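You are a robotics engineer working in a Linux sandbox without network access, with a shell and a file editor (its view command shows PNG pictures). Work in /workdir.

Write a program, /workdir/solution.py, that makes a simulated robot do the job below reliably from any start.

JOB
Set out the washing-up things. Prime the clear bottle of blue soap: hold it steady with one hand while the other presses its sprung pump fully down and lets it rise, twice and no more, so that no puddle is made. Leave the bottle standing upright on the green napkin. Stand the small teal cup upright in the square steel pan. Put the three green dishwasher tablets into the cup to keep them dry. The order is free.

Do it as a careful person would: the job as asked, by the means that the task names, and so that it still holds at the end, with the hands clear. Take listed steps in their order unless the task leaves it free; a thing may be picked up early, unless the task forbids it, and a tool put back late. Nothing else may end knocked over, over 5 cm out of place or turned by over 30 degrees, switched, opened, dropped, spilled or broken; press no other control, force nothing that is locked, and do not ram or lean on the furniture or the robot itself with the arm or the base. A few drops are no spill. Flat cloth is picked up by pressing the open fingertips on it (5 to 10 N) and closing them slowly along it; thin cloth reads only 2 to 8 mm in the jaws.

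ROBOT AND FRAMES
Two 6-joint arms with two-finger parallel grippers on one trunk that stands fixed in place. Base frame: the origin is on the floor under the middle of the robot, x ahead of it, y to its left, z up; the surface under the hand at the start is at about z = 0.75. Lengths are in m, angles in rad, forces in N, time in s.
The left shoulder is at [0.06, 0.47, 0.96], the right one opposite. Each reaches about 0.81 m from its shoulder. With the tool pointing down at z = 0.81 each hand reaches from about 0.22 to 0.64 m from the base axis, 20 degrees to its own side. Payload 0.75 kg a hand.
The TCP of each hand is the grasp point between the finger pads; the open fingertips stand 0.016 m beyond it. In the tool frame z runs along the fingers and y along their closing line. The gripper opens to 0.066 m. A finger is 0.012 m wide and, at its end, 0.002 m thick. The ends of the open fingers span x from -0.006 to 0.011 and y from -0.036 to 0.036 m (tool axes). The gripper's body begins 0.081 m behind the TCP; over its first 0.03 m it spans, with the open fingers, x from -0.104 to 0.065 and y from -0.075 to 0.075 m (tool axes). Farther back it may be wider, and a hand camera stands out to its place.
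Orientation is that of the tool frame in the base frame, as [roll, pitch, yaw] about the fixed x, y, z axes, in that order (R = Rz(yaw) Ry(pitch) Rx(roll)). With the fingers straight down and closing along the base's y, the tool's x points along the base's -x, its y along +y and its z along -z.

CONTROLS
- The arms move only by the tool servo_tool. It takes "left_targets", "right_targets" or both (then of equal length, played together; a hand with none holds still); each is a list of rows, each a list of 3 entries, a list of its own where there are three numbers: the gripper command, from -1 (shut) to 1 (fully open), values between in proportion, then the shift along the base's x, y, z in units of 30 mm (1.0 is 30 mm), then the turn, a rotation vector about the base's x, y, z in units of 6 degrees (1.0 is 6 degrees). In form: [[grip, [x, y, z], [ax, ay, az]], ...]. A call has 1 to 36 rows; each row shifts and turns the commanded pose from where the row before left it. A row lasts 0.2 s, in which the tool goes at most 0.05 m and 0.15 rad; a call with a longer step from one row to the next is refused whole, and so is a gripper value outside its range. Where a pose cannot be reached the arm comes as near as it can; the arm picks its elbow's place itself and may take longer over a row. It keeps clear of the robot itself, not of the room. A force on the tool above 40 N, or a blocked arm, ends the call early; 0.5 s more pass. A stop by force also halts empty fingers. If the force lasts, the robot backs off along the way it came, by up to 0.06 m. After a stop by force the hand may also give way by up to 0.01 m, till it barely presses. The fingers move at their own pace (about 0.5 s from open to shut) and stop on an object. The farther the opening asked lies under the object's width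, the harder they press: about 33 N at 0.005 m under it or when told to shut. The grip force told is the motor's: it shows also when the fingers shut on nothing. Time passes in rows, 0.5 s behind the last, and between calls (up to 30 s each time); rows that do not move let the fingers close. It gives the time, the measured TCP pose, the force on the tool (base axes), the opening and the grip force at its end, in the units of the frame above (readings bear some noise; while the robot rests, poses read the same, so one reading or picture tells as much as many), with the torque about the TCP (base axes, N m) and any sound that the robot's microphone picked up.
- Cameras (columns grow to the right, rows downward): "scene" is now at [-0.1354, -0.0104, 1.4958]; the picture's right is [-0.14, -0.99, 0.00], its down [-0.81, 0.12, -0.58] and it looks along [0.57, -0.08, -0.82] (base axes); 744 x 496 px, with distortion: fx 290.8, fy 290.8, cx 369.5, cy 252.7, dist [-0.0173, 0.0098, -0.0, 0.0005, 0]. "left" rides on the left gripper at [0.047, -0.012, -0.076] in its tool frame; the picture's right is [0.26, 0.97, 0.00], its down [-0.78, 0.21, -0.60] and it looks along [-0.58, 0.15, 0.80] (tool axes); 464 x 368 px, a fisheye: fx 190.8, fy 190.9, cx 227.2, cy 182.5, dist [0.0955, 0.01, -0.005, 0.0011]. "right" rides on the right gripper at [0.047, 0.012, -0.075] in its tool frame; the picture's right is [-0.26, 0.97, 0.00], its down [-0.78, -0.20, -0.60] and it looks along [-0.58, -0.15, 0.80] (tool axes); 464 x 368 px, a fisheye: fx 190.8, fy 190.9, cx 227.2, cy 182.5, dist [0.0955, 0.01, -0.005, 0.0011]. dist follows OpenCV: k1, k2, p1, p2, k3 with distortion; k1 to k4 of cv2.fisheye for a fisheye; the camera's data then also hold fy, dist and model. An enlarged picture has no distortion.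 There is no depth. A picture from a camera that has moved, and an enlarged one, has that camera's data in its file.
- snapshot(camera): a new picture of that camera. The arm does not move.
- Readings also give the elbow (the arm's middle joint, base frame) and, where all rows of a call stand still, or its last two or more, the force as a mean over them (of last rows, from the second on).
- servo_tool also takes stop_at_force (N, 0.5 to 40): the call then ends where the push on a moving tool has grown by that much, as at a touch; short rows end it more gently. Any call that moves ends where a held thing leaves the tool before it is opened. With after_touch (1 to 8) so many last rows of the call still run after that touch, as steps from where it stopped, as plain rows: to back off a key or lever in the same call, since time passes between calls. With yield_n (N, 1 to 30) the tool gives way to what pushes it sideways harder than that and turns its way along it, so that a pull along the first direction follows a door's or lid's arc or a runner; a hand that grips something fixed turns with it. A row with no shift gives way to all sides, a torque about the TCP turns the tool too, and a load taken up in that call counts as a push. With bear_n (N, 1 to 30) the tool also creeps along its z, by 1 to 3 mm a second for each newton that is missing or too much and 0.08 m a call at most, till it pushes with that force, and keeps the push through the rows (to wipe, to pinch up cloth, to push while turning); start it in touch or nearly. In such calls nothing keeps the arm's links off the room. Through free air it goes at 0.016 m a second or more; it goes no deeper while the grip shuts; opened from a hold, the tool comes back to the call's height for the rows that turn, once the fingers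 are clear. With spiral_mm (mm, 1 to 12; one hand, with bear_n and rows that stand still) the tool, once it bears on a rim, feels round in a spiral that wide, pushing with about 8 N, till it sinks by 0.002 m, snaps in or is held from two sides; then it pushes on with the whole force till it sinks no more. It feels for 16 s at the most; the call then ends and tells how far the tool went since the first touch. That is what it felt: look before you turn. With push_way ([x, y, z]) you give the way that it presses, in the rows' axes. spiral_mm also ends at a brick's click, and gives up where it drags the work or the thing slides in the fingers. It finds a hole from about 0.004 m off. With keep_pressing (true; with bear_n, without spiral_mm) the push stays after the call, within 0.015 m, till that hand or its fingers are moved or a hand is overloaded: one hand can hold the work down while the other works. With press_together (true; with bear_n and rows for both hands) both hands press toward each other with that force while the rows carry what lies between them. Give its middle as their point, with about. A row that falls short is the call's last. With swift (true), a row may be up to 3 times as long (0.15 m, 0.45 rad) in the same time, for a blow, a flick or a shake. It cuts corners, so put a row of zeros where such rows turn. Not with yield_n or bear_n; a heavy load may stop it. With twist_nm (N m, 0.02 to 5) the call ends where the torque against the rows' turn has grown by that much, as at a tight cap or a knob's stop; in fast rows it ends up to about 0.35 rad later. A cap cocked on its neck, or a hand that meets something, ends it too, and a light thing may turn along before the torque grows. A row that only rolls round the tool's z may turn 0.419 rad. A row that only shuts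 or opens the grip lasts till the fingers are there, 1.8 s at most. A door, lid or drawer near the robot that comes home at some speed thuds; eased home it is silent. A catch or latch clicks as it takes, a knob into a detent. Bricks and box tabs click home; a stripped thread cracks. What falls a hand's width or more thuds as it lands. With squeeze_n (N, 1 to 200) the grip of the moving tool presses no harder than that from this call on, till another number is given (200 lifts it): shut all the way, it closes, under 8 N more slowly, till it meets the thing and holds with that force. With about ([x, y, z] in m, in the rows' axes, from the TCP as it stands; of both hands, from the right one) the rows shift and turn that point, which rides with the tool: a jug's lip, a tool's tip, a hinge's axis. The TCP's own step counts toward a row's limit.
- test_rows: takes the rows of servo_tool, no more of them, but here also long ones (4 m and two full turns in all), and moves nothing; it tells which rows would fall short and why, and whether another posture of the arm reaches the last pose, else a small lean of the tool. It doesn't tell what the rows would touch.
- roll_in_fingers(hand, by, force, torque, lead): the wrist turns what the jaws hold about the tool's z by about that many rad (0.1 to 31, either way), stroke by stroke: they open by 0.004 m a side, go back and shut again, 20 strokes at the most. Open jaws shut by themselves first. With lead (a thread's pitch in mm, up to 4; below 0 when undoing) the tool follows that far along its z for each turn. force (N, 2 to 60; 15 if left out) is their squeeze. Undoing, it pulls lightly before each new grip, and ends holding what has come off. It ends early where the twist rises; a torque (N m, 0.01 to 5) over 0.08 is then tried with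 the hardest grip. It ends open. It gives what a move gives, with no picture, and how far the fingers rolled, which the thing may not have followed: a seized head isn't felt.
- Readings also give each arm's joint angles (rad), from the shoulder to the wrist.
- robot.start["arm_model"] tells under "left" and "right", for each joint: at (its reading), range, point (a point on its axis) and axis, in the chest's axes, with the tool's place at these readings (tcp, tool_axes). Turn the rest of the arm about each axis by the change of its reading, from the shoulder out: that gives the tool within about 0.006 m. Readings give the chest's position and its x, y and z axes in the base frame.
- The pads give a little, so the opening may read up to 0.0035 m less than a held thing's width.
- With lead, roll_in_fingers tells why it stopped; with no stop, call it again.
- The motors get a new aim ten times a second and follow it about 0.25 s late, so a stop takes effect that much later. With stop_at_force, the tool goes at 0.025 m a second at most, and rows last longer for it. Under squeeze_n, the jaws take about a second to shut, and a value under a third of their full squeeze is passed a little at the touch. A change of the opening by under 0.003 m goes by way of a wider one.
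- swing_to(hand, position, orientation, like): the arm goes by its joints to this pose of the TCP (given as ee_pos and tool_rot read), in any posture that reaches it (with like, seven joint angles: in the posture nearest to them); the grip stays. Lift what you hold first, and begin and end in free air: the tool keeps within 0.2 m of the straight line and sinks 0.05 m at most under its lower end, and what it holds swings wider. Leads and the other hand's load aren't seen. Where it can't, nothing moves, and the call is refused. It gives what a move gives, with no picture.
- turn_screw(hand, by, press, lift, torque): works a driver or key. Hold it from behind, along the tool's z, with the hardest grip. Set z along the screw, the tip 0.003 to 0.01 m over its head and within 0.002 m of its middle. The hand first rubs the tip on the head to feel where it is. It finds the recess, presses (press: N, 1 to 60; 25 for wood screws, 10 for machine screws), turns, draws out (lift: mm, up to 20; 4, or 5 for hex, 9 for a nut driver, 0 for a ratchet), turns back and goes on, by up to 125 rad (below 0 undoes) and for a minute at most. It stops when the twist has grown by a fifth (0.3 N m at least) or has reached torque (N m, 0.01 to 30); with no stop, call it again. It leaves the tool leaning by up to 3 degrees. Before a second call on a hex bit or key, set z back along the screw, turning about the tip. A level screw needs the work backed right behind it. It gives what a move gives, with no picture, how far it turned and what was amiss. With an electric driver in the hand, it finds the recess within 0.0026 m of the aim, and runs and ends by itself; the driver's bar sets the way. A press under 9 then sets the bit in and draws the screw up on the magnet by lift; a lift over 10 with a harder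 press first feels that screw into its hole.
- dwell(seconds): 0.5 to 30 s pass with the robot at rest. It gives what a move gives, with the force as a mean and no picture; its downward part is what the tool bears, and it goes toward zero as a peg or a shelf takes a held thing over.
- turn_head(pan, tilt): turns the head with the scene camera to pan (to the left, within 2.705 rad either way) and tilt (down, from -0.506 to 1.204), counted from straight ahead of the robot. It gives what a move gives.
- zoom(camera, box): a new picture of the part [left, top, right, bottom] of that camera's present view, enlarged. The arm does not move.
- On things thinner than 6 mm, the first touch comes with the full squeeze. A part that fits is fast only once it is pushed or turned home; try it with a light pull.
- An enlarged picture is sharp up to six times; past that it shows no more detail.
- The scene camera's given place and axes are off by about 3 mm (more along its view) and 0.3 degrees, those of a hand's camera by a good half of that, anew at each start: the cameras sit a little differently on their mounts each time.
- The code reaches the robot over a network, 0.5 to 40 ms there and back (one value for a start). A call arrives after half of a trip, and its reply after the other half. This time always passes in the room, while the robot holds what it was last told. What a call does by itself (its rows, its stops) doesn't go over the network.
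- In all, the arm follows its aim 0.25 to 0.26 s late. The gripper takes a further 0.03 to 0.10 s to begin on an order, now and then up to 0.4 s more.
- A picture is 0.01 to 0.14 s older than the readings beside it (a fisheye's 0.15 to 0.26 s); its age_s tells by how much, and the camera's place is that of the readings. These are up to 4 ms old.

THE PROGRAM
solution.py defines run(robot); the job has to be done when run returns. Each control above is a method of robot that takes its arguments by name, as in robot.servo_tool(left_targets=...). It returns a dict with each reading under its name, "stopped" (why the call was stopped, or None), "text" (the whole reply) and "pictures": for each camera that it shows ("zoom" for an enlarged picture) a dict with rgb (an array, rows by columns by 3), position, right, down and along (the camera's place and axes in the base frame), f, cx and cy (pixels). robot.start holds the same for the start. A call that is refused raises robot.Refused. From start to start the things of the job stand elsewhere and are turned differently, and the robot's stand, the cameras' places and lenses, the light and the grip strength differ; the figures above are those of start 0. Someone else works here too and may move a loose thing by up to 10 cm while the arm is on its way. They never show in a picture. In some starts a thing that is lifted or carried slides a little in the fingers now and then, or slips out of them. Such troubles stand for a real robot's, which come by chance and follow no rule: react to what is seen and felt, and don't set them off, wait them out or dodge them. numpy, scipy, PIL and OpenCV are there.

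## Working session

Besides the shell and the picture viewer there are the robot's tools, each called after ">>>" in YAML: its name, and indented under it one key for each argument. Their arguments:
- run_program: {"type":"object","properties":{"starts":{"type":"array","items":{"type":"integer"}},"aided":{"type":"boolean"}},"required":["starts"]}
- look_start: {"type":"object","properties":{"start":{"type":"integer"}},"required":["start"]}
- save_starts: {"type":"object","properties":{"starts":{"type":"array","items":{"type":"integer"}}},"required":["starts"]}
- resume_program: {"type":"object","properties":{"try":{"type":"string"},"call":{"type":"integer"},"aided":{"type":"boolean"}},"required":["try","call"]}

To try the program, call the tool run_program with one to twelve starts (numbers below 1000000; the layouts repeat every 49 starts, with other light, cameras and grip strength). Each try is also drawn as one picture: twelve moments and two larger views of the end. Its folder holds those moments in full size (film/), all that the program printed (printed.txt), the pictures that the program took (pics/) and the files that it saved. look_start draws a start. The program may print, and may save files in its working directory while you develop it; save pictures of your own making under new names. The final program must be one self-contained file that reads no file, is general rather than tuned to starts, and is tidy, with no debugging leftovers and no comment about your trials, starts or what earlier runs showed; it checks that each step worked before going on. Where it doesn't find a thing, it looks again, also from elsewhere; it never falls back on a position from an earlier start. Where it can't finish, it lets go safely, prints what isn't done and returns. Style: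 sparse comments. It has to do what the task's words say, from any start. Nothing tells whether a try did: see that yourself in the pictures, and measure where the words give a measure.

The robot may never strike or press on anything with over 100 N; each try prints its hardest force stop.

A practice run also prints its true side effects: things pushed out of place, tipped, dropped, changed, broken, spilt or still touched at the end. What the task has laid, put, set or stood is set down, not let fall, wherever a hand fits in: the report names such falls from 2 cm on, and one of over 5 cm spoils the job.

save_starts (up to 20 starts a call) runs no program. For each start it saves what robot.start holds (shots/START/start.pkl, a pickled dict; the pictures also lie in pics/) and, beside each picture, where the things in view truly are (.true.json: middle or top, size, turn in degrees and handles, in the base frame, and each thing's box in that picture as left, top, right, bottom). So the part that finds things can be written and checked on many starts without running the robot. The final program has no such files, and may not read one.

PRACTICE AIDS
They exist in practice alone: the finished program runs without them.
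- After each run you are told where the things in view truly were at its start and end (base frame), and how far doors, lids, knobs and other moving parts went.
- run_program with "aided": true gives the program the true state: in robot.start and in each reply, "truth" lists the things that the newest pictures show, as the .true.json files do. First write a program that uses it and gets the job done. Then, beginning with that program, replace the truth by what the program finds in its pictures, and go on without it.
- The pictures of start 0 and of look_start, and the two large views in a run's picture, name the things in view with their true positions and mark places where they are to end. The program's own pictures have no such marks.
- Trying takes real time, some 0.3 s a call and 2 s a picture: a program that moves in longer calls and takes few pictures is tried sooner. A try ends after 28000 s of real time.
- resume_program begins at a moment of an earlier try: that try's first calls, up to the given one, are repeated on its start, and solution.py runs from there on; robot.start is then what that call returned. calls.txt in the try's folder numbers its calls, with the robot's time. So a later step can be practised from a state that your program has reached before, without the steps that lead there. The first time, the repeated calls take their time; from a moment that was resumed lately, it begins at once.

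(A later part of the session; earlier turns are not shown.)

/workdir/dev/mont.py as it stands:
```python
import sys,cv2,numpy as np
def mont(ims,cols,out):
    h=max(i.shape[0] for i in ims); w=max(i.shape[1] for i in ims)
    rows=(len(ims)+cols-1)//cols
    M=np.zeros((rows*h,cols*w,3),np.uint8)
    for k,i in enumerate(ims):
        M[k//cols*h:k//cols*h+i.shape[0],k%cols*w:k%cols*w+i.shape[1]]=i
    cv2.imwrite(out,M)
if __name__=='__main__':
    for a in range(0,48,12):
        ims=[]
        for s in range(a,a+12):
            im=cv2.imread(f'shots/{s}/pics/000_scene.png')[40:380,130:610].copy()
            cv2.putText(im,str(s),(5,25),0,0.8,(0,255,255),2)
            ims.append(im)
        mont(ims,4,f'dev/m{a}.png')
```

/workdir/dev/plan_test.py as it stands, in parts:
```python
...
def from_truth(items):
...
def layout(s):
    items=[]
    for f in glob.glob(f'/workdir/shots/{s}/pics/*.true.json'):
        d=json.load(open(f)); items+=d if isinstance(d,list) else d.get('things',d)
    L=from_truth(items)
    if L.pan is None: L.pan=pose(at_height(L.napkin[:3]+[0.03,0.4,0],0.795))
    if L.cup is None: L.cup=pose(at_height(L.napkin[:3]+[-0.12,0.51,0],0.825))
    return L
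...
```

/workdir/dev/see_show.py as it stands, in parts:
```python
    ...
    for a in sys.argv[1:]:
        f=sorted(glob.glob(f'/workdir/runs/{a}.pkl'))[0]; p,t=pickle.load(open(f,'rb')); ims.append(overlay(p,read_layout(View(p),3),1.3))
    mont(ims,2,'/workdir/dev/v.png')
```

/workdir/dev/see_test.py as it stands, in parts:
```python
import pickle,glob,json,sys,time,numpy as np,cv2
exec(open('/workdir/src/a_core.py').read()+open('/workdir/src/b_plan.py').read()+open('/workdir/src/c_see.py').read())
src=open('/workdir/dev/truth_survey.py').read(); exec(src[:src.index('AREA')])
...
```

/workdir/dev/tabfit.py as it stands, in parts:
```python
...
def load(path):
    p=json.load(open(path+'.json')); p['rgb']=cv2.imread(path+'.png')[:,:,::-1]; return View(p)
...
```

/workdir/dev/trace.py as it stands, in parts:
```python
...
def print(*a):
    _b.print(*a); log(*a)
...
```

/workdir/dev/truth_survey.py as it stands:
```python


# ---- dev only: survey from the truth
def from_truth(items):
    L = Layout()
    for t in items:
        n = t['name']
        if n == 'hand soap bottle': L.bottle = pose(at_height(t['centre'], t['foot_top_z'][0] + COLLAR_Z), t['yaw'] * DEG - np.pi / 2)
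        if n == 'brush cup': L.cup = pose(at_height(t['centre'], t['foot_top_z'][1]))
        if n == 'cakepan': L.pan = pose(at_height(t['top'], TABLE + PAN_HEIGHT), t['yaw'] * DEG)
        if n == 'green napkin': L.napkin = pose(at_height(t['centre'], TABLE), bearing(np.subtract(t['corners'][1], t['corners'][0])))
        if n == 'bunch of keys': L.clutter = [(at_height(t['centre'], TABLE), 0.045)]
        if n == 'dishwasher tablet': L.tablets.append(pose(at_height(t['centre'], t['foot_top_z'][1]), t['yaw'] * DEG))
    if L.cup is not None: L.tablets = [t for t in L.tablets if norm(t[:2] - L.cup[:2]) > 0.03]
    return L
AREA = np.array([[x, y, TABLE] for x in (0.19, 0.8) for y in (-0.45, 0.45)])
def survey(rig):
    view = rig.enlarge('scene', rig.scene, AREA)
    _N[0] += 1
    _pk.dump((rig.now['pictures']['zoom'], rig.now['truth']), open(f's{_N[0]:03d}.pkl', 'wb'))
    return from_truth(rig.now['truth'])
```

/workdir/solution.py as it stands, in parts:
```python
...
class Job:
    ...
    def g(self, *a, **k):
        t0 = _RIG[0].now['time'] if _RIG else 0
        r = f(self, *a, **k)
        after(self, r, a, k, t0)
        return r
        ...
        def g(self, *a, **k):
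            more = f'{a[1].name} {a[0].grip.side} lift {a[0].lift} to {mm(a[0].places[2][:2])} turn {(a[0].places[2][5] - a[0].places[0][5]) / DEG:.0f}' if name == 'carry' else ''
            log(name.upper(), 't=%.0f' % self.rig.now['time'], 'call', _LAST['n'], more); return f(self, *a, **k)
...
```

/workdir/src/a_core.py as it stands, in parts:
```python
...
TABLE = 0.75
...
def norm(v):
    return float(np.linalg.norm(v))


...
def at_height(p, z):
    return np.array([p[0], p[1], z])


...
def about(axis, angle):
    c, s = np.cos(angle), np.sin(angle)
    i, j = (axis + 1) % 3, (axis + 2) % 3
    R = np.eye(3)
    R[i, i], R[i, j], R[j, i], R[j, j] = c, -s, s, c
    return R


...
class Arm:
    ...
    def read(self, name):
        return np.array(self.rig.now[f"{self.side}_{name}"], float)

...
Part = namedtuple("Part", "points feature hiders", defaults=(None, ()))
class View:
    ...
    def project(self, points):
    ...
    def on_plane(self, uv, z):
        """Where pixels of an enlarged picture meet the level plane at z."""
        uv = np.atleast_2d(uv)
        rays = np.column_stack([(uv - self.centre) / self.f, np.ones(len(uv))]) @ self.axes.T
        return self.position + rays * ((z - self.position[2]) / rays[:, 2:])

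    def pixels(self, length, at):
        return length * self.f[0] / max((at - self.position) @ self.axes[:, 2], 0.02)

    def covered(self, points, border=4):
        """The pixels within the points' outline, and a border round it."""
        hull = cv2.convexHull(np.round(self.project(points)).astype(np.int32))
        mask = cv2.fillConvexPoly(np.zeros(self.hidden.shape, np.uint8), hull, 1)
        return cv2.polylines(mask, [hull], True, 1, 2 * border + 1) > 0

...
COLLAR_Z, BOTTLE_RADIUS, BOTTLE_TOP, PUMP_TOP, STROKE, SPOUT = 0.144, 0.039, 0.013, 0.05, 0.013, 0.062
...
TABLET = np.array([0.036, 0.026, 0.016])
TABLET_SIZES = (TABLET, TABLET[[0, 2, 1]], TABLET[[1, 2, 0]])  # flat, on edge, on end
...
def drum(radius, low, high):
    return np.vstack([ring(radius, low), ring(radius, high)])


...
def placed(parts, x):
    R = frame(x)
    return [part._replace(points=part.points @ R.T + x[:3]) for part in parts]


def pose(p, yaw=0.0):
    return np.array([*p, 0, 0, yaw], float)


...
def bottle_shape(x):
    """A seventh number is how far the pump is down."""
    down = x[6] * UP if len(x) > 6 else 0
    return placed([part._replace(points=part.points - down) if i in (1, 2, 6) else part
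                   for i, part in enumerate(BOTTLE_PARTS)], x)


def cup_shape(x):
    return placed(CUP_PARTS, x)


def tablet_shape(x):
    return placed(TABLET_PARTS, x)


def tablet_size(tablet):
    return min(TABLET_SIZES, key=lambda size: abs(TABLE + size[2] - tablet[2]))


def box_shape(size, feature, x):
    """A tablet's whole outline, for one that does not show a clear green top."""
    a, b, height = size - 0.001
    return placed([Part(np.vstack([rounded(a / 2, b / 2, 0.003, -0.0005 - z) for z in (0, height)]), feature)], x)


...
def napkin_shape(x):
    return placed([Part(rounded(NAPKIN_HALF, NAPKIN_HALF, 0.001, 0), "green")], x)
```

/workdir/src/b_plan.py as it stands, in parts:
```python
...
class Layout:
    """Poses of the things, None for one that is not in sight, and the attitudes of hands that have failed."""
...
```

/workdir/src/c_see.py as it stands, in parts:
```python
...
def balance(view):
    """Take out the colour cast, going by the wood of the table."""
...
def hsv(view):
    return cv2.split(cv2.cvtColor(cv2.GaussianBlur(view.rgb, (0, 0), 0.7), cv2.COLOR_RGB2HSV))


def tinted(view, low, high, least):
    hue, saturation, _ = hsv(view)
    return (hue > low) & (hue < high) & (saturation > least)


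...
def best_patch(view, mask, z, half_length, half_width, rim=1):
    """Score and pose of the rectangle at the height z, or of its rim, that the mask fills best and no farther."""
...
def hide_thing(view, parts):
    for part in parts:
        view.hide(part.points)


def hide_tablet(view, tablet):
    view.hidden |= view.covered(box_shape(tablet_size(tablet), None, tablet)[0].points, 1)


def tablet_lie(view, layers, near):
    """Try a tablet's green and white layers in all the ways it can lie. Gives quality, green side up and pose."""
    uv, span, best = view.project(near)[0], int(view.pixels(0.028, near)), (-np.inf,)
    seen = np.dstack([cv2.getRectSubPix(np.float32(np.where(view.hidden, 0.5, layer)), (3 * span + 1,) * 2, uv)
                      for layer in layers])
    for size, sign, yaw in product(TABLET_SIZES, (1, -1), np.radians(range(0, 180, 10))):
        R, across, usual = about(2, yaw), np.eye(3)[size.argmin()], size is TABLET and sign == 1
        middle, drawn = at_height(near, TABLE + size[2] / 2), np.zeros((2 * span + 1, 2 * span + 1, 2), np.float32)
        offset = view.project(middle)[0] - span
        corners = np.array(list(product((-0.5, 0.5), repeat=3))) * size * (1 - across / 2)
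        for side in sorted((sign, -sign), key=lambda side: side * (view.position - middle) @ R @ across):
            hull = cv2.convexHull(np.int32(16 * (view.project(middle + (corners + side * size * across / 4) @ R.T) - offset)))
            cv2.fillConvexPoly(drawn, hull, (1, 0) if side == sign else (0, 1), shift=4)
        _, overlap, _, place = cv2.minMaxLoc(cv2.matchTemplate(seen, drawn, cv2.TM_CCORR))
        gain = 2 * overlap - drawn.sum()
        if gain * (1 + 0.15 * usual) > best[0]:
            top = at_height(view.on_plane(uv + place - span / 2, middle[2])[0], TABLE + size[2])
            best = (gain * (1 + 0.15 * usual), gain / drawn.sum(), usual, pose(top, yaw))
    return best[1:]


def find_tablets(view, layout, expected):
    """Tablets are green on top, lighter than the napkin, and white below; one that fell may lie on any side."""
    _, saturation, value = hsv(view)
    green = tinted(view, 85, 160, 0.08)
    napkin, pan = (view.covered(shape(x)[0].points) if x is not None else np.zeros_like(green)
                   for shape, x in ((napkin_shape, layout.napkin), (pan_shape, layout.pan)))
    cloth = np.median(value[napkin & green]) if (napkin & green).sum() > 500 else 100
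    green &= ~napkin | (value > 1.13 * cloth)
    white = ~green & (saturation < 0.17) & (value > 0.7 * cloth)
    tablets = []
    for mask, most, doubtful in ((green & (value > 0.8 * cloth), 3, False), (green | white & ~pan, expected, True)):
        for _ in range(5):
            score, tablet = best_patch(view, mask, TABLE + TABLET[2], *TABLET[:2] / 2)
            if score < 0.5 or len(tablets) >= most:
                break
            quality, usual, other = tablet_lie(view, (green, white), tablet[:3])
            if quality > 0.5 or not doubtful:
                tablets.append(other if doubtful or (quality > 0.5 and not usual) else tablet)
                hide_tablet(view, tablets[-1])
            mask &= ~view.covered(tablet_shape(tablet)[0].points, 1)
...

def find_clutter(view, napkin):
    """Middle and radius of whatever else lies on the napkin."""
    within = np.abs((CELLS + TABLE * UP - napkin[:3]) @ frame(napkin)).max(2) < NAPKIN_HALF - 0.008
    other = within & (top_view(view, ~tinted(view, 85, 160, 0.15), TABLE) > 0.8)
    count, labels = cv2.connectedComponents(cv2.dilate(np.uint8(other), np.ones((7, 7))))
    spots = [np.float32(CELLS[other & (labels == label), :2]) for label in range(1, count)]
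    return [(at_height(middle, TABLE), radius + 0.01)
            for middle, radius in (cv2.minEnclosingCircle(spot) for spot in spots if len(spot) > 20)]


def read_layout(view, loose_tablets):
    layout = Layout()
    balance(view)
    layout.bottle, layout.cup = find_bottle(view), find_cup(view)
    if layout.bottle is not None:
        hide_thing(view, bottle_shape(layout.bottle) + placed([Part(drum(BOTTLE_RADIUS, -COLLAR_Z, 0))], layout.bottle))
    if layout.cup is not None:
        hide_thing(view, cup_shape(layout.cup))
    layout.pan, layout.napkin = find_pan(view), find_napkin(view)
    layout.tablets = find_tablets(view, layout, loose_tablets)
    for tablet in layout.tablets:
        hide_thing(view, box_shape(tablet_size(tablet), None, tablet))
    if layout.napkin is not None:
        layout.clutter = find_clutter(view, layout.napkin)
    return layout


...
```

View /workdir/dev/v.png

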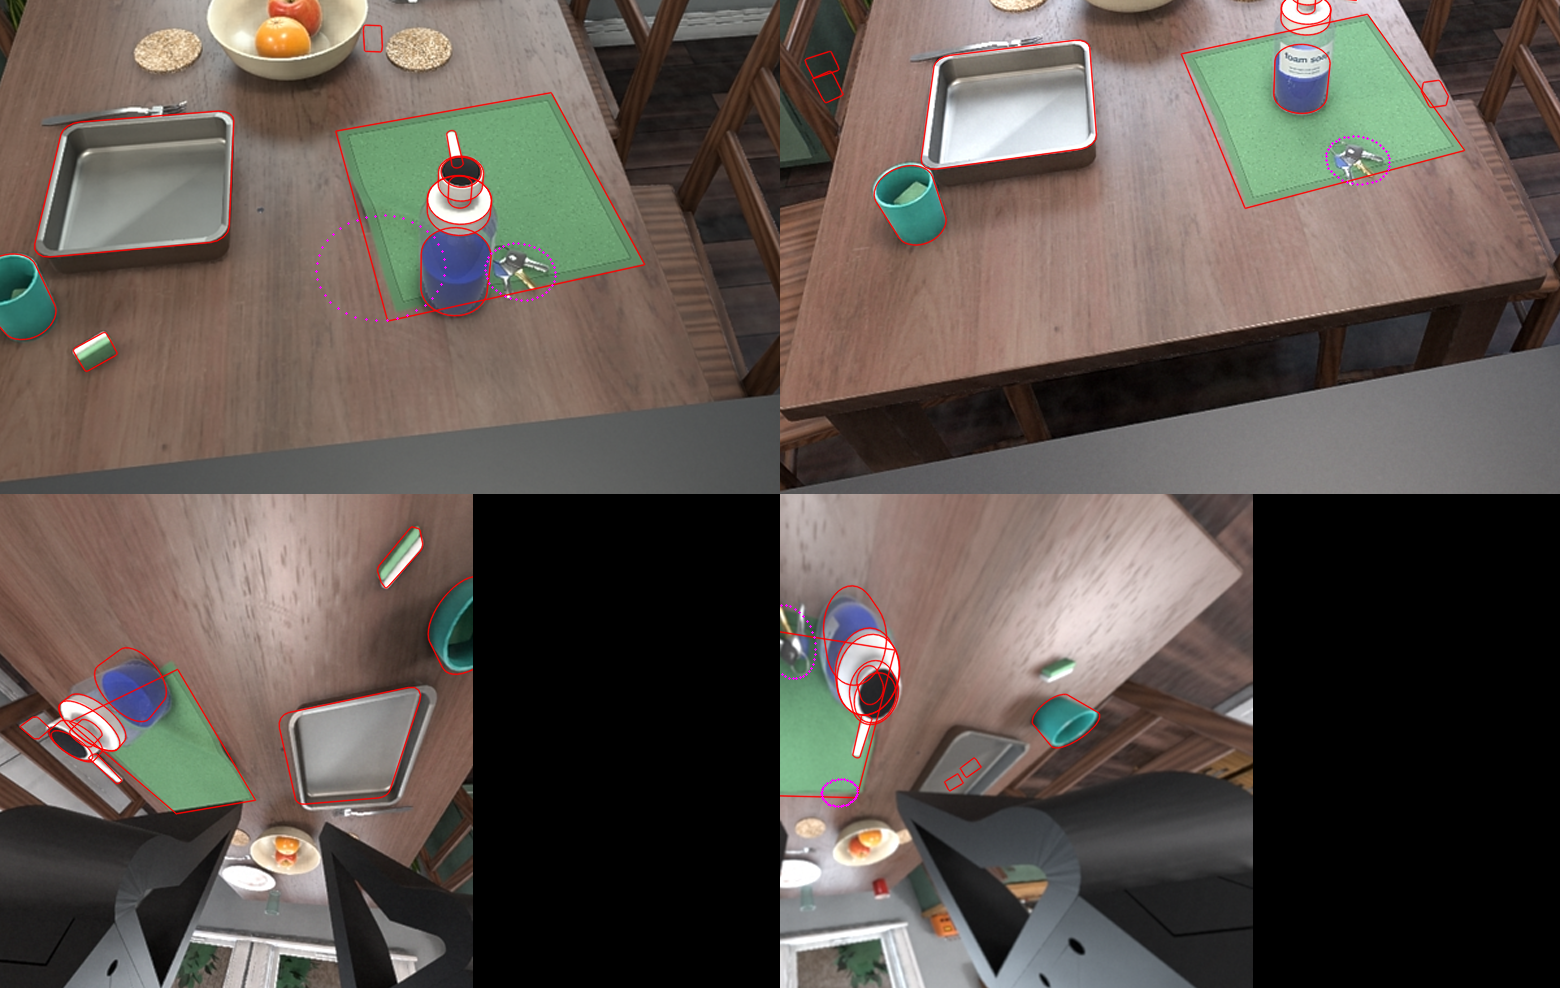

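```bash
cd /workdir; python - <<'E'
import re
s=open('src/c_see.py').read()
a=s.index('def tablet_lie'); b=s.index('def find_clutter')
new='''def tablet_lie(view, layers, near):
    """Try a tablet's green and white layers in all the ways it can lie. Gives quality, green side up and pose."""
    uv, span, best = view.project(near)[0], int(view.pixels(0.028, near)), (-np.inf,)
    seen = np.dstack([cv2.getRectSubPix(np.float32(np.where(view.hidden, 0.5, layer)), (3 * span + 1,) * 2, uv)
                      for layer in layers])
    for size, sign, yaw in product(TABLET_SIZES, (1, -1), np.radians(range(0, 180, 10))):
        R, across, usual = about(2, yaw), np.eye(3)[size.argmin()], size is TABLET and sign == 1
        middle, drawn = at_height(near, TABLE + size[2] / 2), np.zeros((2 * span + 1, 2 * span + 1, 2), np.float32)
        offset = view.project(middle)[0] - span
        corners = np.array(list(product((-0.5, 0.5), repeat=3))) * size * (1 - across / 2)
        for side in sorted((sign, -sign), key=lambda side: side * (view.position - middle) @ R @ across):
            layer = view.project(middle + (corners + side * size * across / 4) @ R.T) - offset
            cv2.fillConvexPoly(drawn, cv2.convexHull(np.int32(16 * layer)), (1, 0) if side == sign else (0, 1), shift=4)
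        _, overlap, _, (x, y) = cv2.minMaxLoc(cv2.matchTemplate(seen, drawn, cv2.TM_CCORR))
        gain = (2 * overlap - drawn.sum()) * (1 + 0.15 * usual)
        if gain > best[0]:
            shares = (seen[y:y + len(drawn), x:x + len(drawn)] * drawn).sum((0, 1)) / (drawn.sum((0, 1)) + 1)
            top = at_height(view.on_plane(uv + (x, y) - span / 2, middle[2])[0], TABLE + size[2])
            best = (gain, shares, usual, pose(top, yaw))
    return best[1:]


def find_tablets(view, layout, expected):
    """Tablets are green on top, lighter than the napkin, and white below; one that fell may lie on any side."""
    _, saturation, value = hsv(view)
    green = tinted(view, 85, 160, 0.08)
    napkin, pan = (view.covered(shape(x)[0].points) if x is not None else np.zeros_like(green)
                   for shape, x in ((napkin_shape, layout.napkin), (pan_shape, layout.pan)))
    cloth = np.median(value[napkin & green]) if (napkin & green).sum() > 500 else 100
    green &= ~napkin | (value > 1.13 * cloth)
    white = ~green & (saturation < 0.17) & (value > 0.7 * cloth)
    tablets = []
    for mask, most, doubtful in ((green & (value > 0.8 * cloth), 3, False), (green | white & ~pan, expected, True)):
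        for _ in range(5):
            score, tablet = best_patch(view, mask, TABLE + TABLET[2], *TABLET[:2] / 2)
            if score < 0.5 or len(tablets) >= most:
                break
            shares, usual, other = tablet_lie(view, (green, white), tablet[:3])
            quality = shares.min(); SPY.append((doubtful, score, shares, usual, other, tablet))
            if quality > 0.4 or not doubtful:
                tablets.append(other if doubtful or (quality > 0.4 and not usual) else tablet)
                hide_tablet(view, tablets[-1])
            mask &= ~view.covered(tablet_shape(tablet)[0].points, 1)
    return tablets
SPY = []


'''
open('src/c_see.py','w').write(s[:a]+new+s[b:])
E
cat > dev/tab_test.py <<'E'
import sys; sys.path.insert(0,'/workdir/dev')
import see_test
from see_test import *
fs=[f for a in sys.argv[1:] for f in sorted(glob.glob(f'/workdir/runs/{a}.pkl'))]
for f in fs:
    p,t=pickle.load(open(f,'rb')); v=View(p)
    if v.position[2]<1.4: continue
    see_test.SPY.clear(); L=read_layout(v,3); T=from_truth(t)
    out=[]
    for d,sc,sh,us,o,tb in see_test.SPY:
        b=min(T.tablets,key=lambda u:norm(u[:2]-o[:2]),default=None)
        true=b is not None and norm(b[:2]-o[:2])<0.02
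        out.append('%s%s s%.2f g%.2f w%.2f %s h%.0f'%('T' if true else 'F','d' if d else '',sc,*sh,'u' if us else 'X',1e3*(o[2]-TABLE)))
    print(f[14:-4].replace('start',''),len(L.tablets),'of',len(T.tablets),' | '.join(out))
E
python dev/tab_test.py '035*272/s0[0-4]*' '034*331/s*' | cut -c1-220
```

```text
035_272/s001 3 of 3 T s0.99 g0.92 w0.42 u h16 | T s0.97 g0.85 w0.53 u h16 | T s0.95 g0.89 w0.21 u h16
035_272/s009 3 of 3 T s0.99 g0.91 w0.42 u h16 | T s0.97 g0.84 w0.53 u h16 | T s0.96 g0.89 w0.22 u h16
035_272/s019 2 of 2 T s0.99 g0.91 w0.42 u h16 | T s0.97 g0.84 w0.52 u h16 | Fd s0.79 g1.00 w0.00 u h16 | Fd s0.77 g0.00 w1.00 X h36 | Fd s0.77 g1.00 w0.00 u h16 | Fd s0.74 g0.00 w0.92 X h26 | Fd s0.74 g1.00 w0.00 X h26
035_272/s030 1 of 1 T s0.97 g0.84 w0.53 u h16 | Fd s0.79 g1.00 w0.00 u h16 | Fd s0.77 g1.00 w0.00 u h16 | Fd s0.77 g0.00 w1.00 X h36 | Fd s0.75 g1.00 w0.00 X h26 | Fd s0.75 g1.00 w0.00 X h26
035_272/s034 1 of 1 T s0.98 g0.85 w0.64 u h16 | Fd s0.78 g1.00 w0.00 u h16 | Fd s0.77 g1.00 w0.00 u h16 | Fd s0.77 g0.00 w1.00 X h36 | Fd s0.75 g1.00 w0.00 X h26 | Fd s0.75 g1.00 w0.00 X h26
035_272/s040 1 of 1 Td s0.95 g0.82 w0.89 X h26 | Fd s0.79 g1.00 w0.00 u h16 | Fd s0.77 g1.00 w0.00 u h16 | Fd s0.77 g0.00 w1.00 X h36 | Fd s0.75 g1.00 w0.00 X h26
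035_272/s045 1 of 1 Td s0.96 g0.82 w0.87 X h26 | Fd s0.79 g1.00 w0.00 u h16 | Fd s0.77 g1.00 w0.00 u h16 | Fd s0.77 g0.00 w1.00 X h36 | Fd s0.74 g1.00 w0.00 X h26
034_331/s001 3 of 3 T s0.99 g0.89 w0.52 u h16 | T s0.98 g0.85 w0.65 u h16 | T s0.98 g0.80 w0.45 u h16
034_331/s009 3 of 3 T s0.99 g0.89 w0.48 u h16 | T s0.98 g0.90 w0.54 u h16 | T s0.98 g0.82 w0.40 u h16
034_331/s017 3 of 3 T s0.99 g0.89 w0.47 u h16 | T s0.98 g0.83 w0.42 u h16 | T s0.97 g0.90 w0.55 u h16
034_331/s026 3 of 3 T s0.99 g0.89 w0.48 u h16 | T s0.98 g0.87 w0.64 u h16 | T s0.97 g0.80 w0.49 u h16
034_331/s034 3 of 3 T s0.99 g0.89 w0.57 u h16 | T s0.98 g0.86 w0.70 u h16 | T s0.98 g0.80 w0.58 u h16
034_331/s040 3 of 3 T s0.98 g0.88 w0.58 u h16 | T s0.97 g0.79 w0.52 u h16 | Td s0.93 g0.74 w0.89 X h16
034_331/s053 2 of 2 T s0.98 g0.89 w0.56 u h16 | T s0.98 g0.82 w0.50 u h16 | Fd s0.72 g0.00 w0.98 X h16 | Fd s0.75 g0.00 w1.00 X h16 | Fd s0.75 g0.00 w0.97 X h36 | Fd s0.70 g1.00 w0.00 X h26 | Fd s0.79 g0.98 w0.00 u h16
034_331/s063 1 of 1 T s0.98 g0.86 w0.69 u h16 | Fd s0.71 g0.00 w0.97 X h16 | Fd s0.75 g0.00 w1.00 X h16 | Fd s0.76 g0.00 w0.97 X h36 | Fd s0.71 g1.00 w0.00 X h26 | Fd s0.79 g0.97 w0.00 u h16
034_331/s073 0 of 0 Fd s0.71 g1.00 w0.00 X h26 | Fd s0.79 g0.97 w0.00 u h16 | Fd s0.69 g0.00 w0.98 X h16 | Fd s0.76 g0.00 w0.99 X h16 | Fd s0.75 g0.00 w0.98 X h36
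034_331/s081 0 of 0 Fd s0.71 g0.00 w0.97 X h16 | Fd s0.76 g0.00 w1.00 X h16 | Fd s0.76 g0.00 w0.97 X h36 | Fd s0.71 g1.00 w0.00 X h26 | Fd s0.79 g0.98 w0.00 u h16
```

```bash
cd /workdir; ls runs/*/s*.pkl | wc -l; (python dev/tab_test.py '02[2-9]*/s*' > dev/p0.txt &  python dev/tab_test.py '03*/s*' > dev/p1.txt; wait); python - <<'E'
import re
n=0
for l in open('dev/p0.txt').readlines()+open('dev/p1.txt').readlines():
    h,*_=l.split(' of '); name,found=h.split(); true=int(l.split(' of ')[1].split()[0])
    c=re.findall(r'([TF])(d?) s([\d.]+) g([\d.]+) w([\d.]+) ([uX]) h(\d+)',l)
    odd=[x for x in c if (x[0]=='T' and (x[5]=='X' or x[1]=='d')) or (x[0]=='F' and (x[1]=='' or min(float(x[3]),float(x[4]))>0.15))]
    n+=1
    if odd or int(found)!=true: print(name,found,true,[' '.join(x) for x in odd])
print(n)
E
```

```text
377
Still running in the background as job /tmp/bash_jobs.1000/7af5f79f43b1 (pid 6574).
```

```bash
cat /tmp/bash_jobs.1000/7af5f79f43b1/stdout | cut -c1-200 | tail -60; cat /tmp/bash_jobs.1000/7af5f79f43b1/stderr | tail
```

```text
024_202/s001 2 3 []
024_202/s010 3 3 ['T  0.94 0.85 0.90 X 36']
024_202/s018 3 3 ['T  0.94 0.84 0.91 X 36']
024_202/s026 3 3 ['T  0.94 0.82 0.95 X 36']
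024_202/s036 2 2 ['T  0.93 0.86 0.92 X 36']
024_202/s040 2 2 ['T  0.94 0.85 0.90 X 36']
024_202/s050 1 1 ['T  0.94 0.83 0.90 X 36']
024_202/s058 1 1 ['T  0.94 0.85 0.90 X 36']
025_251/s001 2 3 []
025_251/s026 3 3 ['T  0.95 0.83 0.90 X 36']
025_251/s030 3 3 ['F  0.95 0.54 0.89 X 16']
025_251/s040 2 2 ['F  0.94 0.54 0.89 X 16']
025_256/s037 3 2 ['F d 0.76 0.44 0.98 X 16']
025_256/s048 2 1 ['F d 0.76 0.44 0.98 X 16', 'F d 0.74 0.23 0.95 X 16']
025_256/s058 1 0 ['F d 0.76 0.44 0.98 X 16', 'F d 0.74 0.23 0.94 X 16']
025_256/s067 1 0 ['F d 0.77 0.44 0.98 X 16', 'F d 0.74 0.21 0.95 X 16']
025_261/s011 2 2 ['F d 0.77 0.24 0.94 X 36']
025_261/s032 0 0 ['F d 0.80 0.21 0.97 X 36']
025_261/s072 1 0 ['F d 0.85 0.84 0.92 u 16']
025_271/s001 2 3 []
025_271/s011 3 3 ['T  0.92 0.94 0.96 X 26']
025_271/s019 3 3 ['T  0.93 0.92 0.97 X 26']
025_271/s027 3 3 ['T  0.93 0.94 0.96 X 26']
025_271/s032 3 3 ['T  0.93 0.94 0.96 X 26']
025_271/s042 2 2 ['T  0.92 0.94 0.96 X 26']
025_271/s052 1 1 ['T  0.92 0.93 0.97 X 26']
029_248/s001 2 3 []
029_248/s055 2 1 ['F d 0.67 0.45 0.97 X 16']
029_265/s038 3 2 ['F d 0.67 0.42 0.97 X 16']
029_265/s048 2 1 ['F d 0.71 0.18 0.95 X 36', 'F d 0.67 0.42 0.97 X 16', 'F d 0.61 0.32 0.92 X 26']
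029_265/s058 1 0 ['F d 0.75 0.19 0.96 X 36', 'F d 0.67 0.42 0.97 X 16', 'F d 0.62 0.27 0.96 X 26']
029_265/s066 2 0 ['F d 0.74 0.80 0.90 u 16', 'F d 0.67 0.42 0.97 X 16']
029_278/s040 2 2 ['F d 0.64 0.22 0.98 X 26']
029_278/s050 1 1 ['F d 0.64 0.22 0.98 X 26']
029_278/s060 0 0 ['F d 0.64 0.22 0.98 X 26']
029_278/s068 0 0 ['F d 0.64 0.24 0.97 X 26']
033_327/s009 3 3 ['T  0.98 0.96 0.86 X 36']
033_327/s017 3 3 ['T  0.98 0.94 0.85 X 36']
034_309/s036 3 2 ['F d 0.70 0.44 0.98 X 16']
034_309/s046 2 1 ['F d 0.70 0.45 0.98 X 16']
034_309/s056 1 0 ['F d 0.70 0.45 0.98 X 16']
034_309/s064 1 0 ['F d 0.70 0.44 0.98 X 16']
034_331/s040 3 3 ['T d 0.93 0.74 0.89 X 16']
035_272/s040 1 1 ['T d 0.95 0.82 0.89 X 26']
035_272/s045 1 1 ['T d 0.96 0.82 0.87 X 26']
035_272/s054 1 1 ['T d 0.96 0.82 0.88 X 26']
035_272/s063 1 1 ['T d 0.96 0.82 0.88 X 26']
035_272/s074 1 1 ['T d 0.96 0.82 0.87 X 26']
035_272/s083 1 1 ['T d 0.95 0.81 0.87 X 26']
035_272/s092 1 1 ['T d 0.96 0.81 0.89 X 26']
035_272/s096 1 1 ['T d 0.96 0.82 0.89 X 26']
035_349/s001 2 3 ['F d 0.68 0.22 0.96 X 16', 'F d 0.64 0.16 0.97 X 16']
035_349/s010 3 3 ['T  0.94 0.81 0.92 X 36']
035_349/s018 3 3 ['T  0.94 0.80 0.94 X 36']
035_349/s026 3 3 ['T  0.94 0.80 0.93 X 36']
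035_349/s034 3 3 ['T  0.94 0.80 0.92 X 36']
035_349/s044 2 2 ['T  0.94 0.80 0.93 X 36', 'F d 0.70 0.34 0.92 X 36']
035_349/s054 1 1 ['T  0.94 0.81 0.92 X 36', 'F d 0.73 0.24 0.97 X 36']
035_349/s079 0 0 ['F d 0.70 0.25 0.97 X 36']
293
```

```bash
cd /workdir; cat > dev/tab_show.py <<'E'
import sys; sys.path.insert(0,'/workdir/dev')
import see_test
from see_test import *
from mont import mont
ims=[]
for a in sys.argv[1:]:
    f=sorted(glob.glob(f'/workdir/runs/{a}.pkl'))[0]; p,t=pickle.load(open(f,'rb')); v=View(p); see_test.SPY.clear(); L=read_layout(v,3)
    for d,sc,sh,us,o,tb in see_test.SPY:
        if (d and sh.min()>0.4) or (not d and not us):
            c=v.project(o[:3])[0]; z=5; h=32
            im=cv2.resize(cv2.getRectSubPix(np.ascontiguousarray(np.asarray(p['rgb'])[:,:,::-1]),(2*h+1,2*h+1),tuple(c)),None,fx=z,fy=z,interpolation=cv2.INTER_CUBIC)
            hull=cv2.convexHull(((v.project(box_shape(tablet_size(o),None,o)[0].points)-c+h+0.5)*z-0.5).astype(np.float32))[:,0]
            cv2.polylines(im,[np.round(hull*16).astype(np.int32)],True,(0,0,255),1,cv2.LINE_AA,4)
            cv2.putText(im,'%s %.0f,%.0f'%(a,o[0]*1e3,o[1]*1e3),(3,14),0,0.5,(0,255,255),1); ims.append(im)
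mont(ims,5,'/workdir/dev/v.png')
E
python dev/tab_show.py '024*202/s010' '025*271/s011' '033*327/s009' '025*251/s030' '025*261/s072' '029*265/s066' '025*256/s037' '034*309/s036' '035*272/s040' '034*331/s040'
```

```text
(no output)
```

View /workdir/dev/v.png

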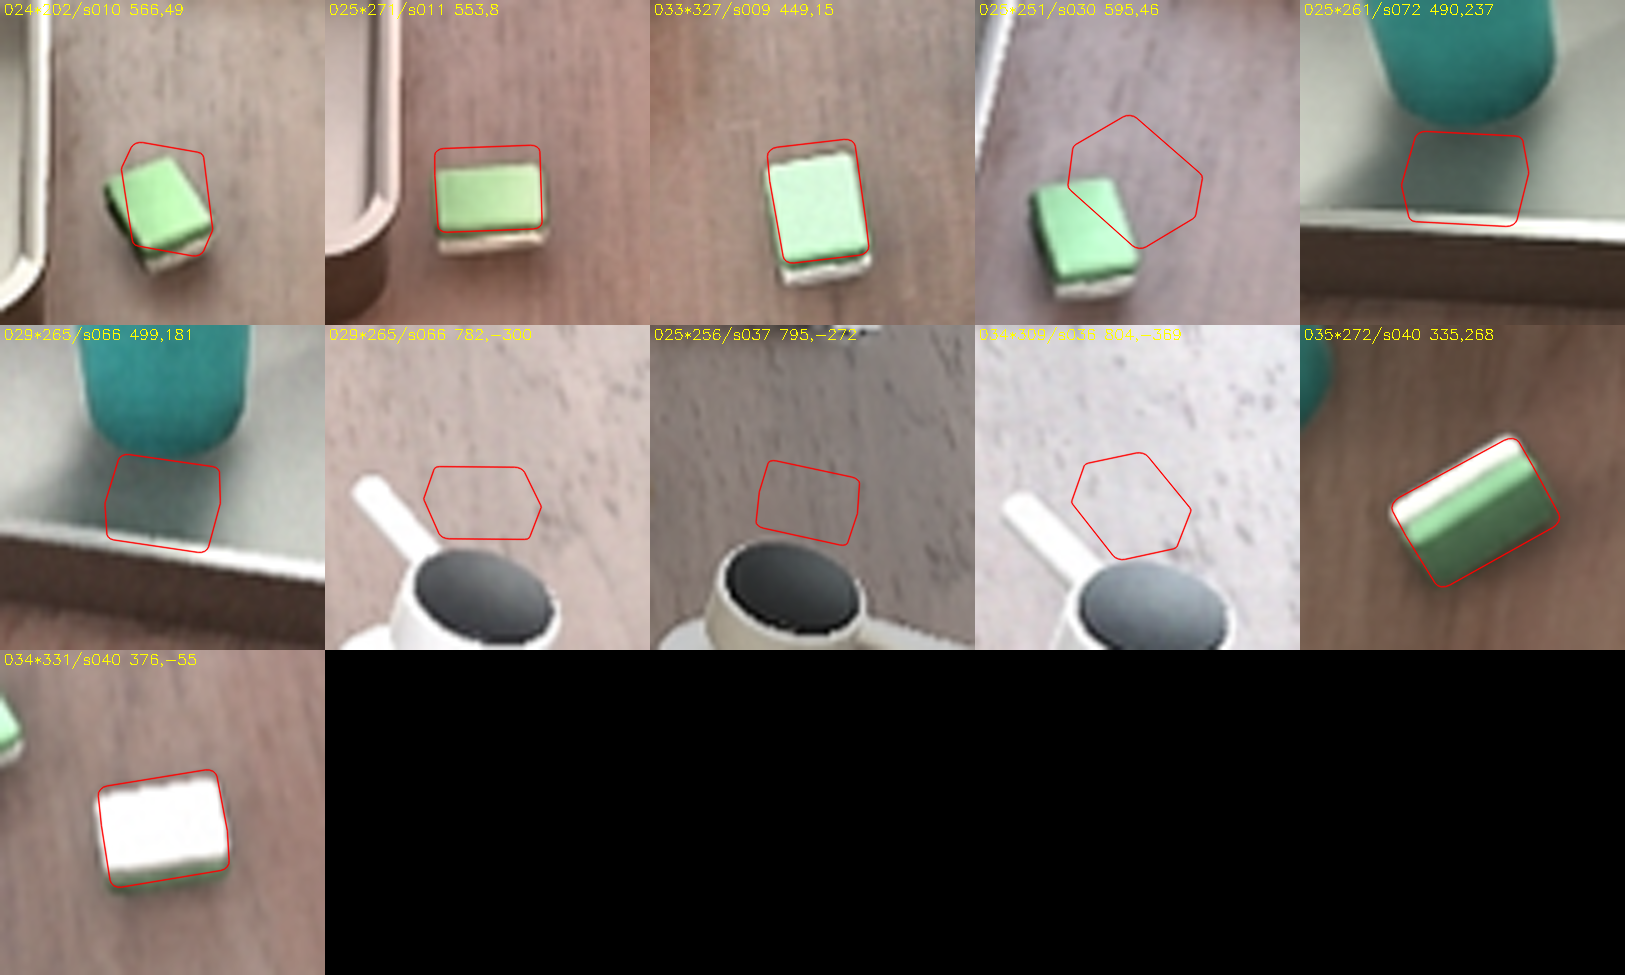

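```bash
cd /workdir; cat > dev/tab_cache.py <<'E'
import sys; sys.path.insert(0,'/workdir/dev')
import see_test
from see_test import *
cv2.setNumThreads(1)
see_test.find_tablets=lambda *a:[]
k=int(sys.argv[1]); out={}
for f in sorted(glob.glob('/workdir/runs/*/s*.pkl'))[k::2]:
    p,t=pickle.load(open(f,'rb')); v=View(p)
    if v.position[2]<1.4 or f[14:17]<'022': continue
    L=read_layout(v,3); out[f]=(L.bottle,L.cup,L.pan,L.napkin)
pickle.dump(out,open(f'/workdir/dev/cache{k}.pkl','wb'))
E
export OMP_NUM_THREADS=1 OPENBLAS_NUM_THREADS=1; time (python dev/tab_cache.py 0 & python dev/tab_cache.py 1; wait)
```

```text
real	2m29.693s
user	4m47.421s
sys	0m6.703s
```

```bash
cd /workdir; python - <<'E'
s=open('src/c_see.py').read()
a=s.index('def find_tablets'); b=s.index('def find_clutter')
new='''def find_tablets(view, layout, expected):
    """Tablets are green on top, lighter than the napkin, and white below; one that fell may lie on any side."""
    _, saturation, value = hsv(view)
    green = tinted(view, 85, 160, 0.08)
    napkin = np.zeros_like(green) if layout.napkin is None else view.covered(napkin_shape(layout.napkin)[0].points)
    cloth = np.median(value[napkin & green]) if (napkin & green).sum() > 500 else 100
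    green &= ~napkin | (value > 1.13 * cloth)
    paleness = np.uint8(np.clip(view.rgb.min(2), 0, 255))
    white = ~green & (saturation < 0.2) & (paleness > 1.15 * cv2.medianBlur(paleness, 61) + 6)
    tablets = []
    for mask, most, clearly_green in ((green & (value > 0.8 * cloth), 3, True), (green | white, expected, False)):
        for _ in range(5):
            score, tablet = best_patch(view, mask, TABLE + TABLET[2], *TABLET[:2] / 2)
            if score < 0.5 or len(tablets) >= most:
                break
            upset = upset_tablet(view, (green, white), tablet[:3]); SPY[-1] = (not clearly_green, score, *SPY[-1], tablet)
            if upset is not None or clearly_green:
                tablets.append(tablet if upset is None else upset)
                hide_tablet(view, tablets[-1])
            mask &= ~view.covered(tablet_shape(tablet)[0].points, 1)
    return tablets
SPY = []


'''
s=s[:a]+new+s[b:]
s=s.replace('''def tablet_lie(view, layers, near):
    """Try a tablet's green and white layers in all the ways it can lie. Gives quality, green side up and pose."""''','''def upset_tablet(view, layers, near):
    """Try a tablet's green and white layers in all the ways it can lie; its pose, unless green side up fits best."""''')
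s=s.replace('''            best = (gain, shares, usual, pose(top, yaw))
    return best[1:]''','''            best = (gain, None if usual or shares.min() < 0.4 else pose(top, yaw)); spy = (shares, usual, pose(top, yaw))
    SPY.append(spy)
    return best[1]''')
open('src/c_see.py','w').write(s)
E
cat > dev/tab_test.py <<'E'
import sys; sys.path.insert(0,'/workdir/dev')
import see_test
from see_test import *
cv2.setNumThreads(1)
C=pickle.load(open(f'/workdir/dev/cache{sys.argv[1]}.pkl','rb')); n=0
for f,(b,c,pa,na) in C.items():
    p,t=pickle.load(open(f,'rb')); v=View(p); balance(v); L=Layout(); L.bottle,L.cup,L.pan,L.napkin=b,c,pa,na
    if b is not None: hide_thing(v, bottle_shape(b) + placed([Part(drum(BOTTLE_RADIUS, -COLLAR_Z, 0))], b))
    if c is not None: hide_thing(v, cup_shape(c))
    see_test.SPY.clear(); found=find_tablets(v,L,3); T=from_truth(t)
    odd=[]
    for d,sc,sh,us,o,tb in see_test.SPY:
        b=min(T.tablets,key=lambda u:norm(u[:2]-tb[:2]),default=None)
        true=b is not None and norm(b[:2]-tb[:2])<0.025
        if (true and (not us or d)) or (not true and (not d or sh.min()>0.2)):
            odd.append('%s%s s%.2f g%.2f w%.2f %s h%.0f'%('T' if true else 'F','d' if d else '',sc,*sh,'u' if us else 'X',1e3*(o[2]-TABLE)))
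    n+=1
    if odd or len(found)!=len(T.tablets): print(f[14:-4].replace('start',''),len(found),'of',len(T.tablets),' | '.join(odd),flush=True)
print(n)
E
export OMP_NUM_THREADS=1 OPENBLAS_NUM_THREADS=1; time (python dev/tab_test.py 0 > dev/p0.txt & python dev/tab_test.py 1 > dev/p1.txt; wait); sort dev/p0.txt dev/p1.txt | cut -c1-150 | head -80
```

```text
022_101/s001 2 of 3 
023_202/s001 2 of 3 
024_200/s080 1 of 0 Fd s0.74 g0.47 w0.74 X h16
024_202/s001 2 of 3 
024_202/s058 1 of 1 Fd s0.73 g0.39 w0.73 X h26 | Fd s0.83 g0.20 w0.88 X h26
024_205/s075 0 of 0 Fd s0.82 g0.20 w0.80 X h16 | Fd s0.67 g0.26 w0.75 X h26
025_251/s001 3 of 3 Fd s0.76 g0.42 w0.82 X h16
025_251/s076 1 of 0 Fd s0.72 g0.50 w0.70 X h16 | Fd s0.77 g0.29 w0.74 X h26
025_256/s067 0 of 0 Fd s0.71 g0.32 w0.94 X h36
025_271/s001 2 of 3 
025_271/s078 0 of 0 Fd s0.77 g0.38 w0.81 X h26 | Fd s0.71 g0.29 w0.74 X h26 | Fd s0.64 g0.29 w0.89 X h36
029_248/s001 2 of 3 
029_248/s073 1 of 0 Fd s0.71 g0.49 w0.70 X h16 | Fd s0.70 g0.36 w0.79 X h26 | Fd s0.70 g0.38 w0.71 X h26
029_249/s035 2 of 2 Fd s0.70 g0.21 w0.68 X h16
029_249/s046 1 of 1 Fd s0.69 g0.22 w0.67 X h16
029_249/s055 1 of 1 Fd s0.69 g0.22 w0.66 X h16
029_249/s066 0 of 0 Fd s0.70 g0.22 w0.67 X h16
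029_249/s078 1 of 0 Fd s0.76 g0.40 w0.85 X h36 | Fd s0.69 g0.32 w0.83 X h36 | Fd s0.68 g0.44 w0.67 X h16
029_265/s066 0 of 0 Fd s0.67 g0.33 w0.93 X h36
029_275/s011 2 of 2 Fd s0.67 g0.40 w0.82 X h36
029_275/s021 1 of 1 Fd s0.68 g0.33 w0.84 X h36
029_275/s031 0 of 0 Fd s0.68 g0.37 w0.83 X h36
029_275/s047 0 of 0 Fd s0.83 g0.33 w0.73 X h16
029_275/s056 0 of 0 Fd s0.85 g0.33 w0.74 X h16
029_275/s072 0 of 0 Fd s0.74 g0.26 w0.80 X h26
029_278/s068 1 of 0 Fd s0.78 g0.42 w0.82 X h36 | Fd s0.76 g0.26 w0.96 X h36 | Fd s0.70 g0.28 w0.92 X h36
029_282/s077 0 of 0 Fd s0.69 g0.24 w0.71 X h26
029_286/s066 1 of 0 Fd s0.75 g0.26 w0.97 X h36 | Fd s0.72 g0.31 w0.82 X h26 | Fd s0.70 g0.49 w0.70 X h16
033_295/s063 0 of 0 Fd s0.73 g0.23 w0.75 X h16 | Fd s0.70 g0.37 w0.81 X h26
033_312/s069 1 of 0 Fd s0.77 g0.47 w0.77 X h16 | Fd s0.69 g0.36 w0.78 X h26
033_327/s035 2 of 2 Fd s0.73 g0.31 w0.68 X h16
033_327/s039 2 of 2 Fd s0.74 g0.35 w0.68 X h16
033_327/s049 1 of 1 Fd s0.74 g0.31 w0.68 X h16
033_327/s059 0 of 0 Fd s0.72 g0.27 w0.69 X h16
033_327/s067 1 of 0 Fd s0.79 g0.46 w0.81 X h36
033_331/s080 0 of 0 Fd s0.70 g0.34 w0.78 X h36
034_309/s036 2 of 2 Fd s0.70 g0.35 w0.71 X h16
034_309/s046 1 of 1 Fd s0.70 g0.39 w0.71 X h16
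034_309/s056 0 of 0 Fd s0.70 g0.32 w0.72 X h16
034_309/s064 0 of 0 Fd s0.71 g0.27 w0.75 X h26
034_331/s040 3 of 3 Td s0.92 g0.74 w0.80 X h16
034_331/s081 0 of 0 Fd s0.72 g0.36 w0.77 X h36
035_272/s040 1 of 1 Td s0.96 g0.82 w0.87 X h26
035_272/s045 1 of 1 Td s0.96 g0.82 w0.86 X h26
035_272/s054 1 of 1 Td s0.96 g0.82 w0.86 X h26
035_272/s063 1 of 1 Td s0.96 g0.82 w0.86 X h26
035_272/s074 1 of 1 Td s0.96 g0.82 w0.86 X h26
035_272/s083 1 of 1 Td s0.96 g0.81 w0.86 X h26
035_272/s092 1 of 1 Td s0.96 g0.81 w0.86 X h26
035_272/s096 1 of 1 Td s0.96 g0.82 w0.86 X h26
035_349/s001 2 of 3 
035_349/s079 1 of 0 Fd s0.73 g0.49 w0.71 X h16
145
148
real	5m14.076s
user	10m21.137s
sys	0m1.636s
```

```bash
cd /workdir; python - <<'E'
s=open('src/c_see.py').read()
s=s.replace("; SPY[-1] = (not clearly_green, score, *SPY[-1], tablet)","").replace("SPY = []\n","").replace("; spy = (shares, usual, pose(top, yaw))","").replace("    SPY.append(spy)\n","").replace("shares.min() < 0.4","shares.min() < 0.6")
s=s.replace("        hide_thing(view, box_shape(tablet_size(tablet), None, tablet))\n","        hide_thing(view, box_shape(tablet_size(tablet), None, tablet))\n")
open('src/c_see.py','w').write(s)
E
grep -n SPY src/*; grep -E "^(SURVEY|CARRY|PRIME|FETCH|DELIVER|LAY|Looking|STOP)" runs/035_start272/trace.txt | cut -c1-170 | head -30; sed -n '135,150p' runs/035_start272/calls.txt | cut -c1-120
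```

```text
SURVEY s001 {'bot': '520 61 83', 'cup': '396 347 0', 'pan': '544 236 -0', 'nap': '515 -162 8'} ['340 106 48', '408 228 152', '262 110 48'] [([395.8, -189.6], 41)] gap 31.
CARRY t=2 call 5 the bottle right lift 0.025 to [312.3 -89.4] turn -75
SURVEY s009 {'bot': '377 -111 0', 'cup': '396 347 0', 'pan': '544 236 -0', 'nap': '514 -162 8'} ['340 106 48', '408 228 156', '262 110 48'] [([418.0, -34.0], 73), ([391.8
FETCH t=43 call 38 
DELIVER t=57 call 54 
SURVEY s019 {'bot': '377 -111 0', 'cup': '396 347 0', 'pan': '544 236 -0', 'nap': '514 -162 8'} ['340 106 48', '408 228 152'] [([424.0, -39.0], 80), ([391.5, -190.3], 40)
FETCH t=69 call 72 
DELIVER t=84 call 90 
SURVEY s030 {'bot': '377 -111 0', 'cup': '393 349 -0', 'pan': '544 236 -0', 'nap': '514 -162 8'} ['408 228 156'] [([424.5, -42.6], 81), ([391.5, -190.3], 40)] gap -60.8
FETCH t=98 call 109 
Looking again: the tablet is not where it was.
SURVEY s034 {'bot': '377 -111 0', 'cup': '393 349 -0', 'pan': '544 236 -0', 'nap': '514 -162 8'} ['320 270 152'] [([424.0, -33.0], 79), ([391.5, -190.3], 40)] gap -60.7
FETCH t=112 call 121 
Looking again: the tablet is not in the fingers.
SURVEY s040 {'bot': '377 -111 0', 'cup': '393 349 -0', 'pan': '544 236 -0', 'nap': '514 -162 8'} [] [([418.0, -34.0], 73), ([391.8, -189.2], 39)] gap -60.6
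SURVEY s041 {'bot': '396 -109 4', 'cup': '402 313 -0', 'pan': None, 'nap': '571 -167 7'} [] [([431.0, -185.0], 33), ([696.0, -77.0], 79)] gap -23.6
SURVEY s042 {'bot': '391 -123 350', 'cup': '434 330 -0', 'pan': '582 195 88', 'nap': '546 -197 4'} ['246 -442 92'] [] gap -39.0
CARRY t=140 call 148 the tablet right lift 0.063 to [270.  60.] turn -92
Looking again: the tablet is not where it was.
SURVEY s045 {'bot': '377 -111 0', 'cup': '393 349 -0', 'pan': '544 236 -0', 'nap': '514 -162 8'} [] [([418.0, -34.0], 73), ([391.5, -190.3], 40)] gap -60.6
SURVEY s046 {'bot': '397 -109 4', 'cup': '404 314 -0', 'pan': None, 'nap': '574 -167 7'} ['424 -310 120'] [([441.0, -182.0], 33), ([704.0, -107.0], 109)] gap -19.9
CARRY t=156 call 160 the bottle right lift 0.025 to [ 300. -110.] turn 0
SURVEY s054 {'bot': '298 -112 0', 'cup': '393 349 -0', 'pan': '544 236 -0', 'nap': '514 -163 8'} [] [([397.0, -197.5], 32)] gap 18.4
SURVEY s055 {'bot': None, 'cup': '402 321 -0', 'pan': None, 'nap': '550 -163 8'} ['646 -204 80'] [([406.9, -45.8], 27), ([427.0, -185.8], 41)] 
CARRY t=190 call 192 the bottle right lift 0.025 to [311.5 -88.8] turn 8
SURVEY s063 {'bot': '318 -91 8', 'cup': '393 349 -0', 'pan': '544 236 -0', 'nap': '514 -163 8'} [] [([392.2, -190.1], 40)] gap -4.6
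SURVEY s064 {'bot': '339 -91 10', 'cup': '403 316 -0', 'pan': None, 'nap': '550 -168 8'} [] [([427.0, -190.8], 42)] gap 10.0
SURVEY s065 {'bot': None, 'cup': '438 324 0', 'pan': '585 190 88', 'nap': '537 -202 3'} ['426 -324 4'] [([414.0, -209.0], 39)] 
PRIME t=230 call 227 
SURVEY s074 {'bot': '318 -91 8', 'cup': '393 349 -0', 'pan': '544 236 -0', 'nap': '514 -162 8'} [] [([392.2, -189.1], 39)] gap -4.3
135 123.1 s zoom
136 124.1 s servo_tool
137 125.6 s servo_tool
138 126.5 s servo_tool
139 127.7 s servo_tool
140 129.0 s servo_tool
141 130.3 s swing_to
142 130.3 s zoom
143 133.2 s swing_to
144 133.2 s zoom
145 136.0 s swing_to
146 137.3 s swing_to
147 137.4 s zoom
148 140.2 s swing_to
149 143.0 s servo_tool
150 144.5 s swing_to
```

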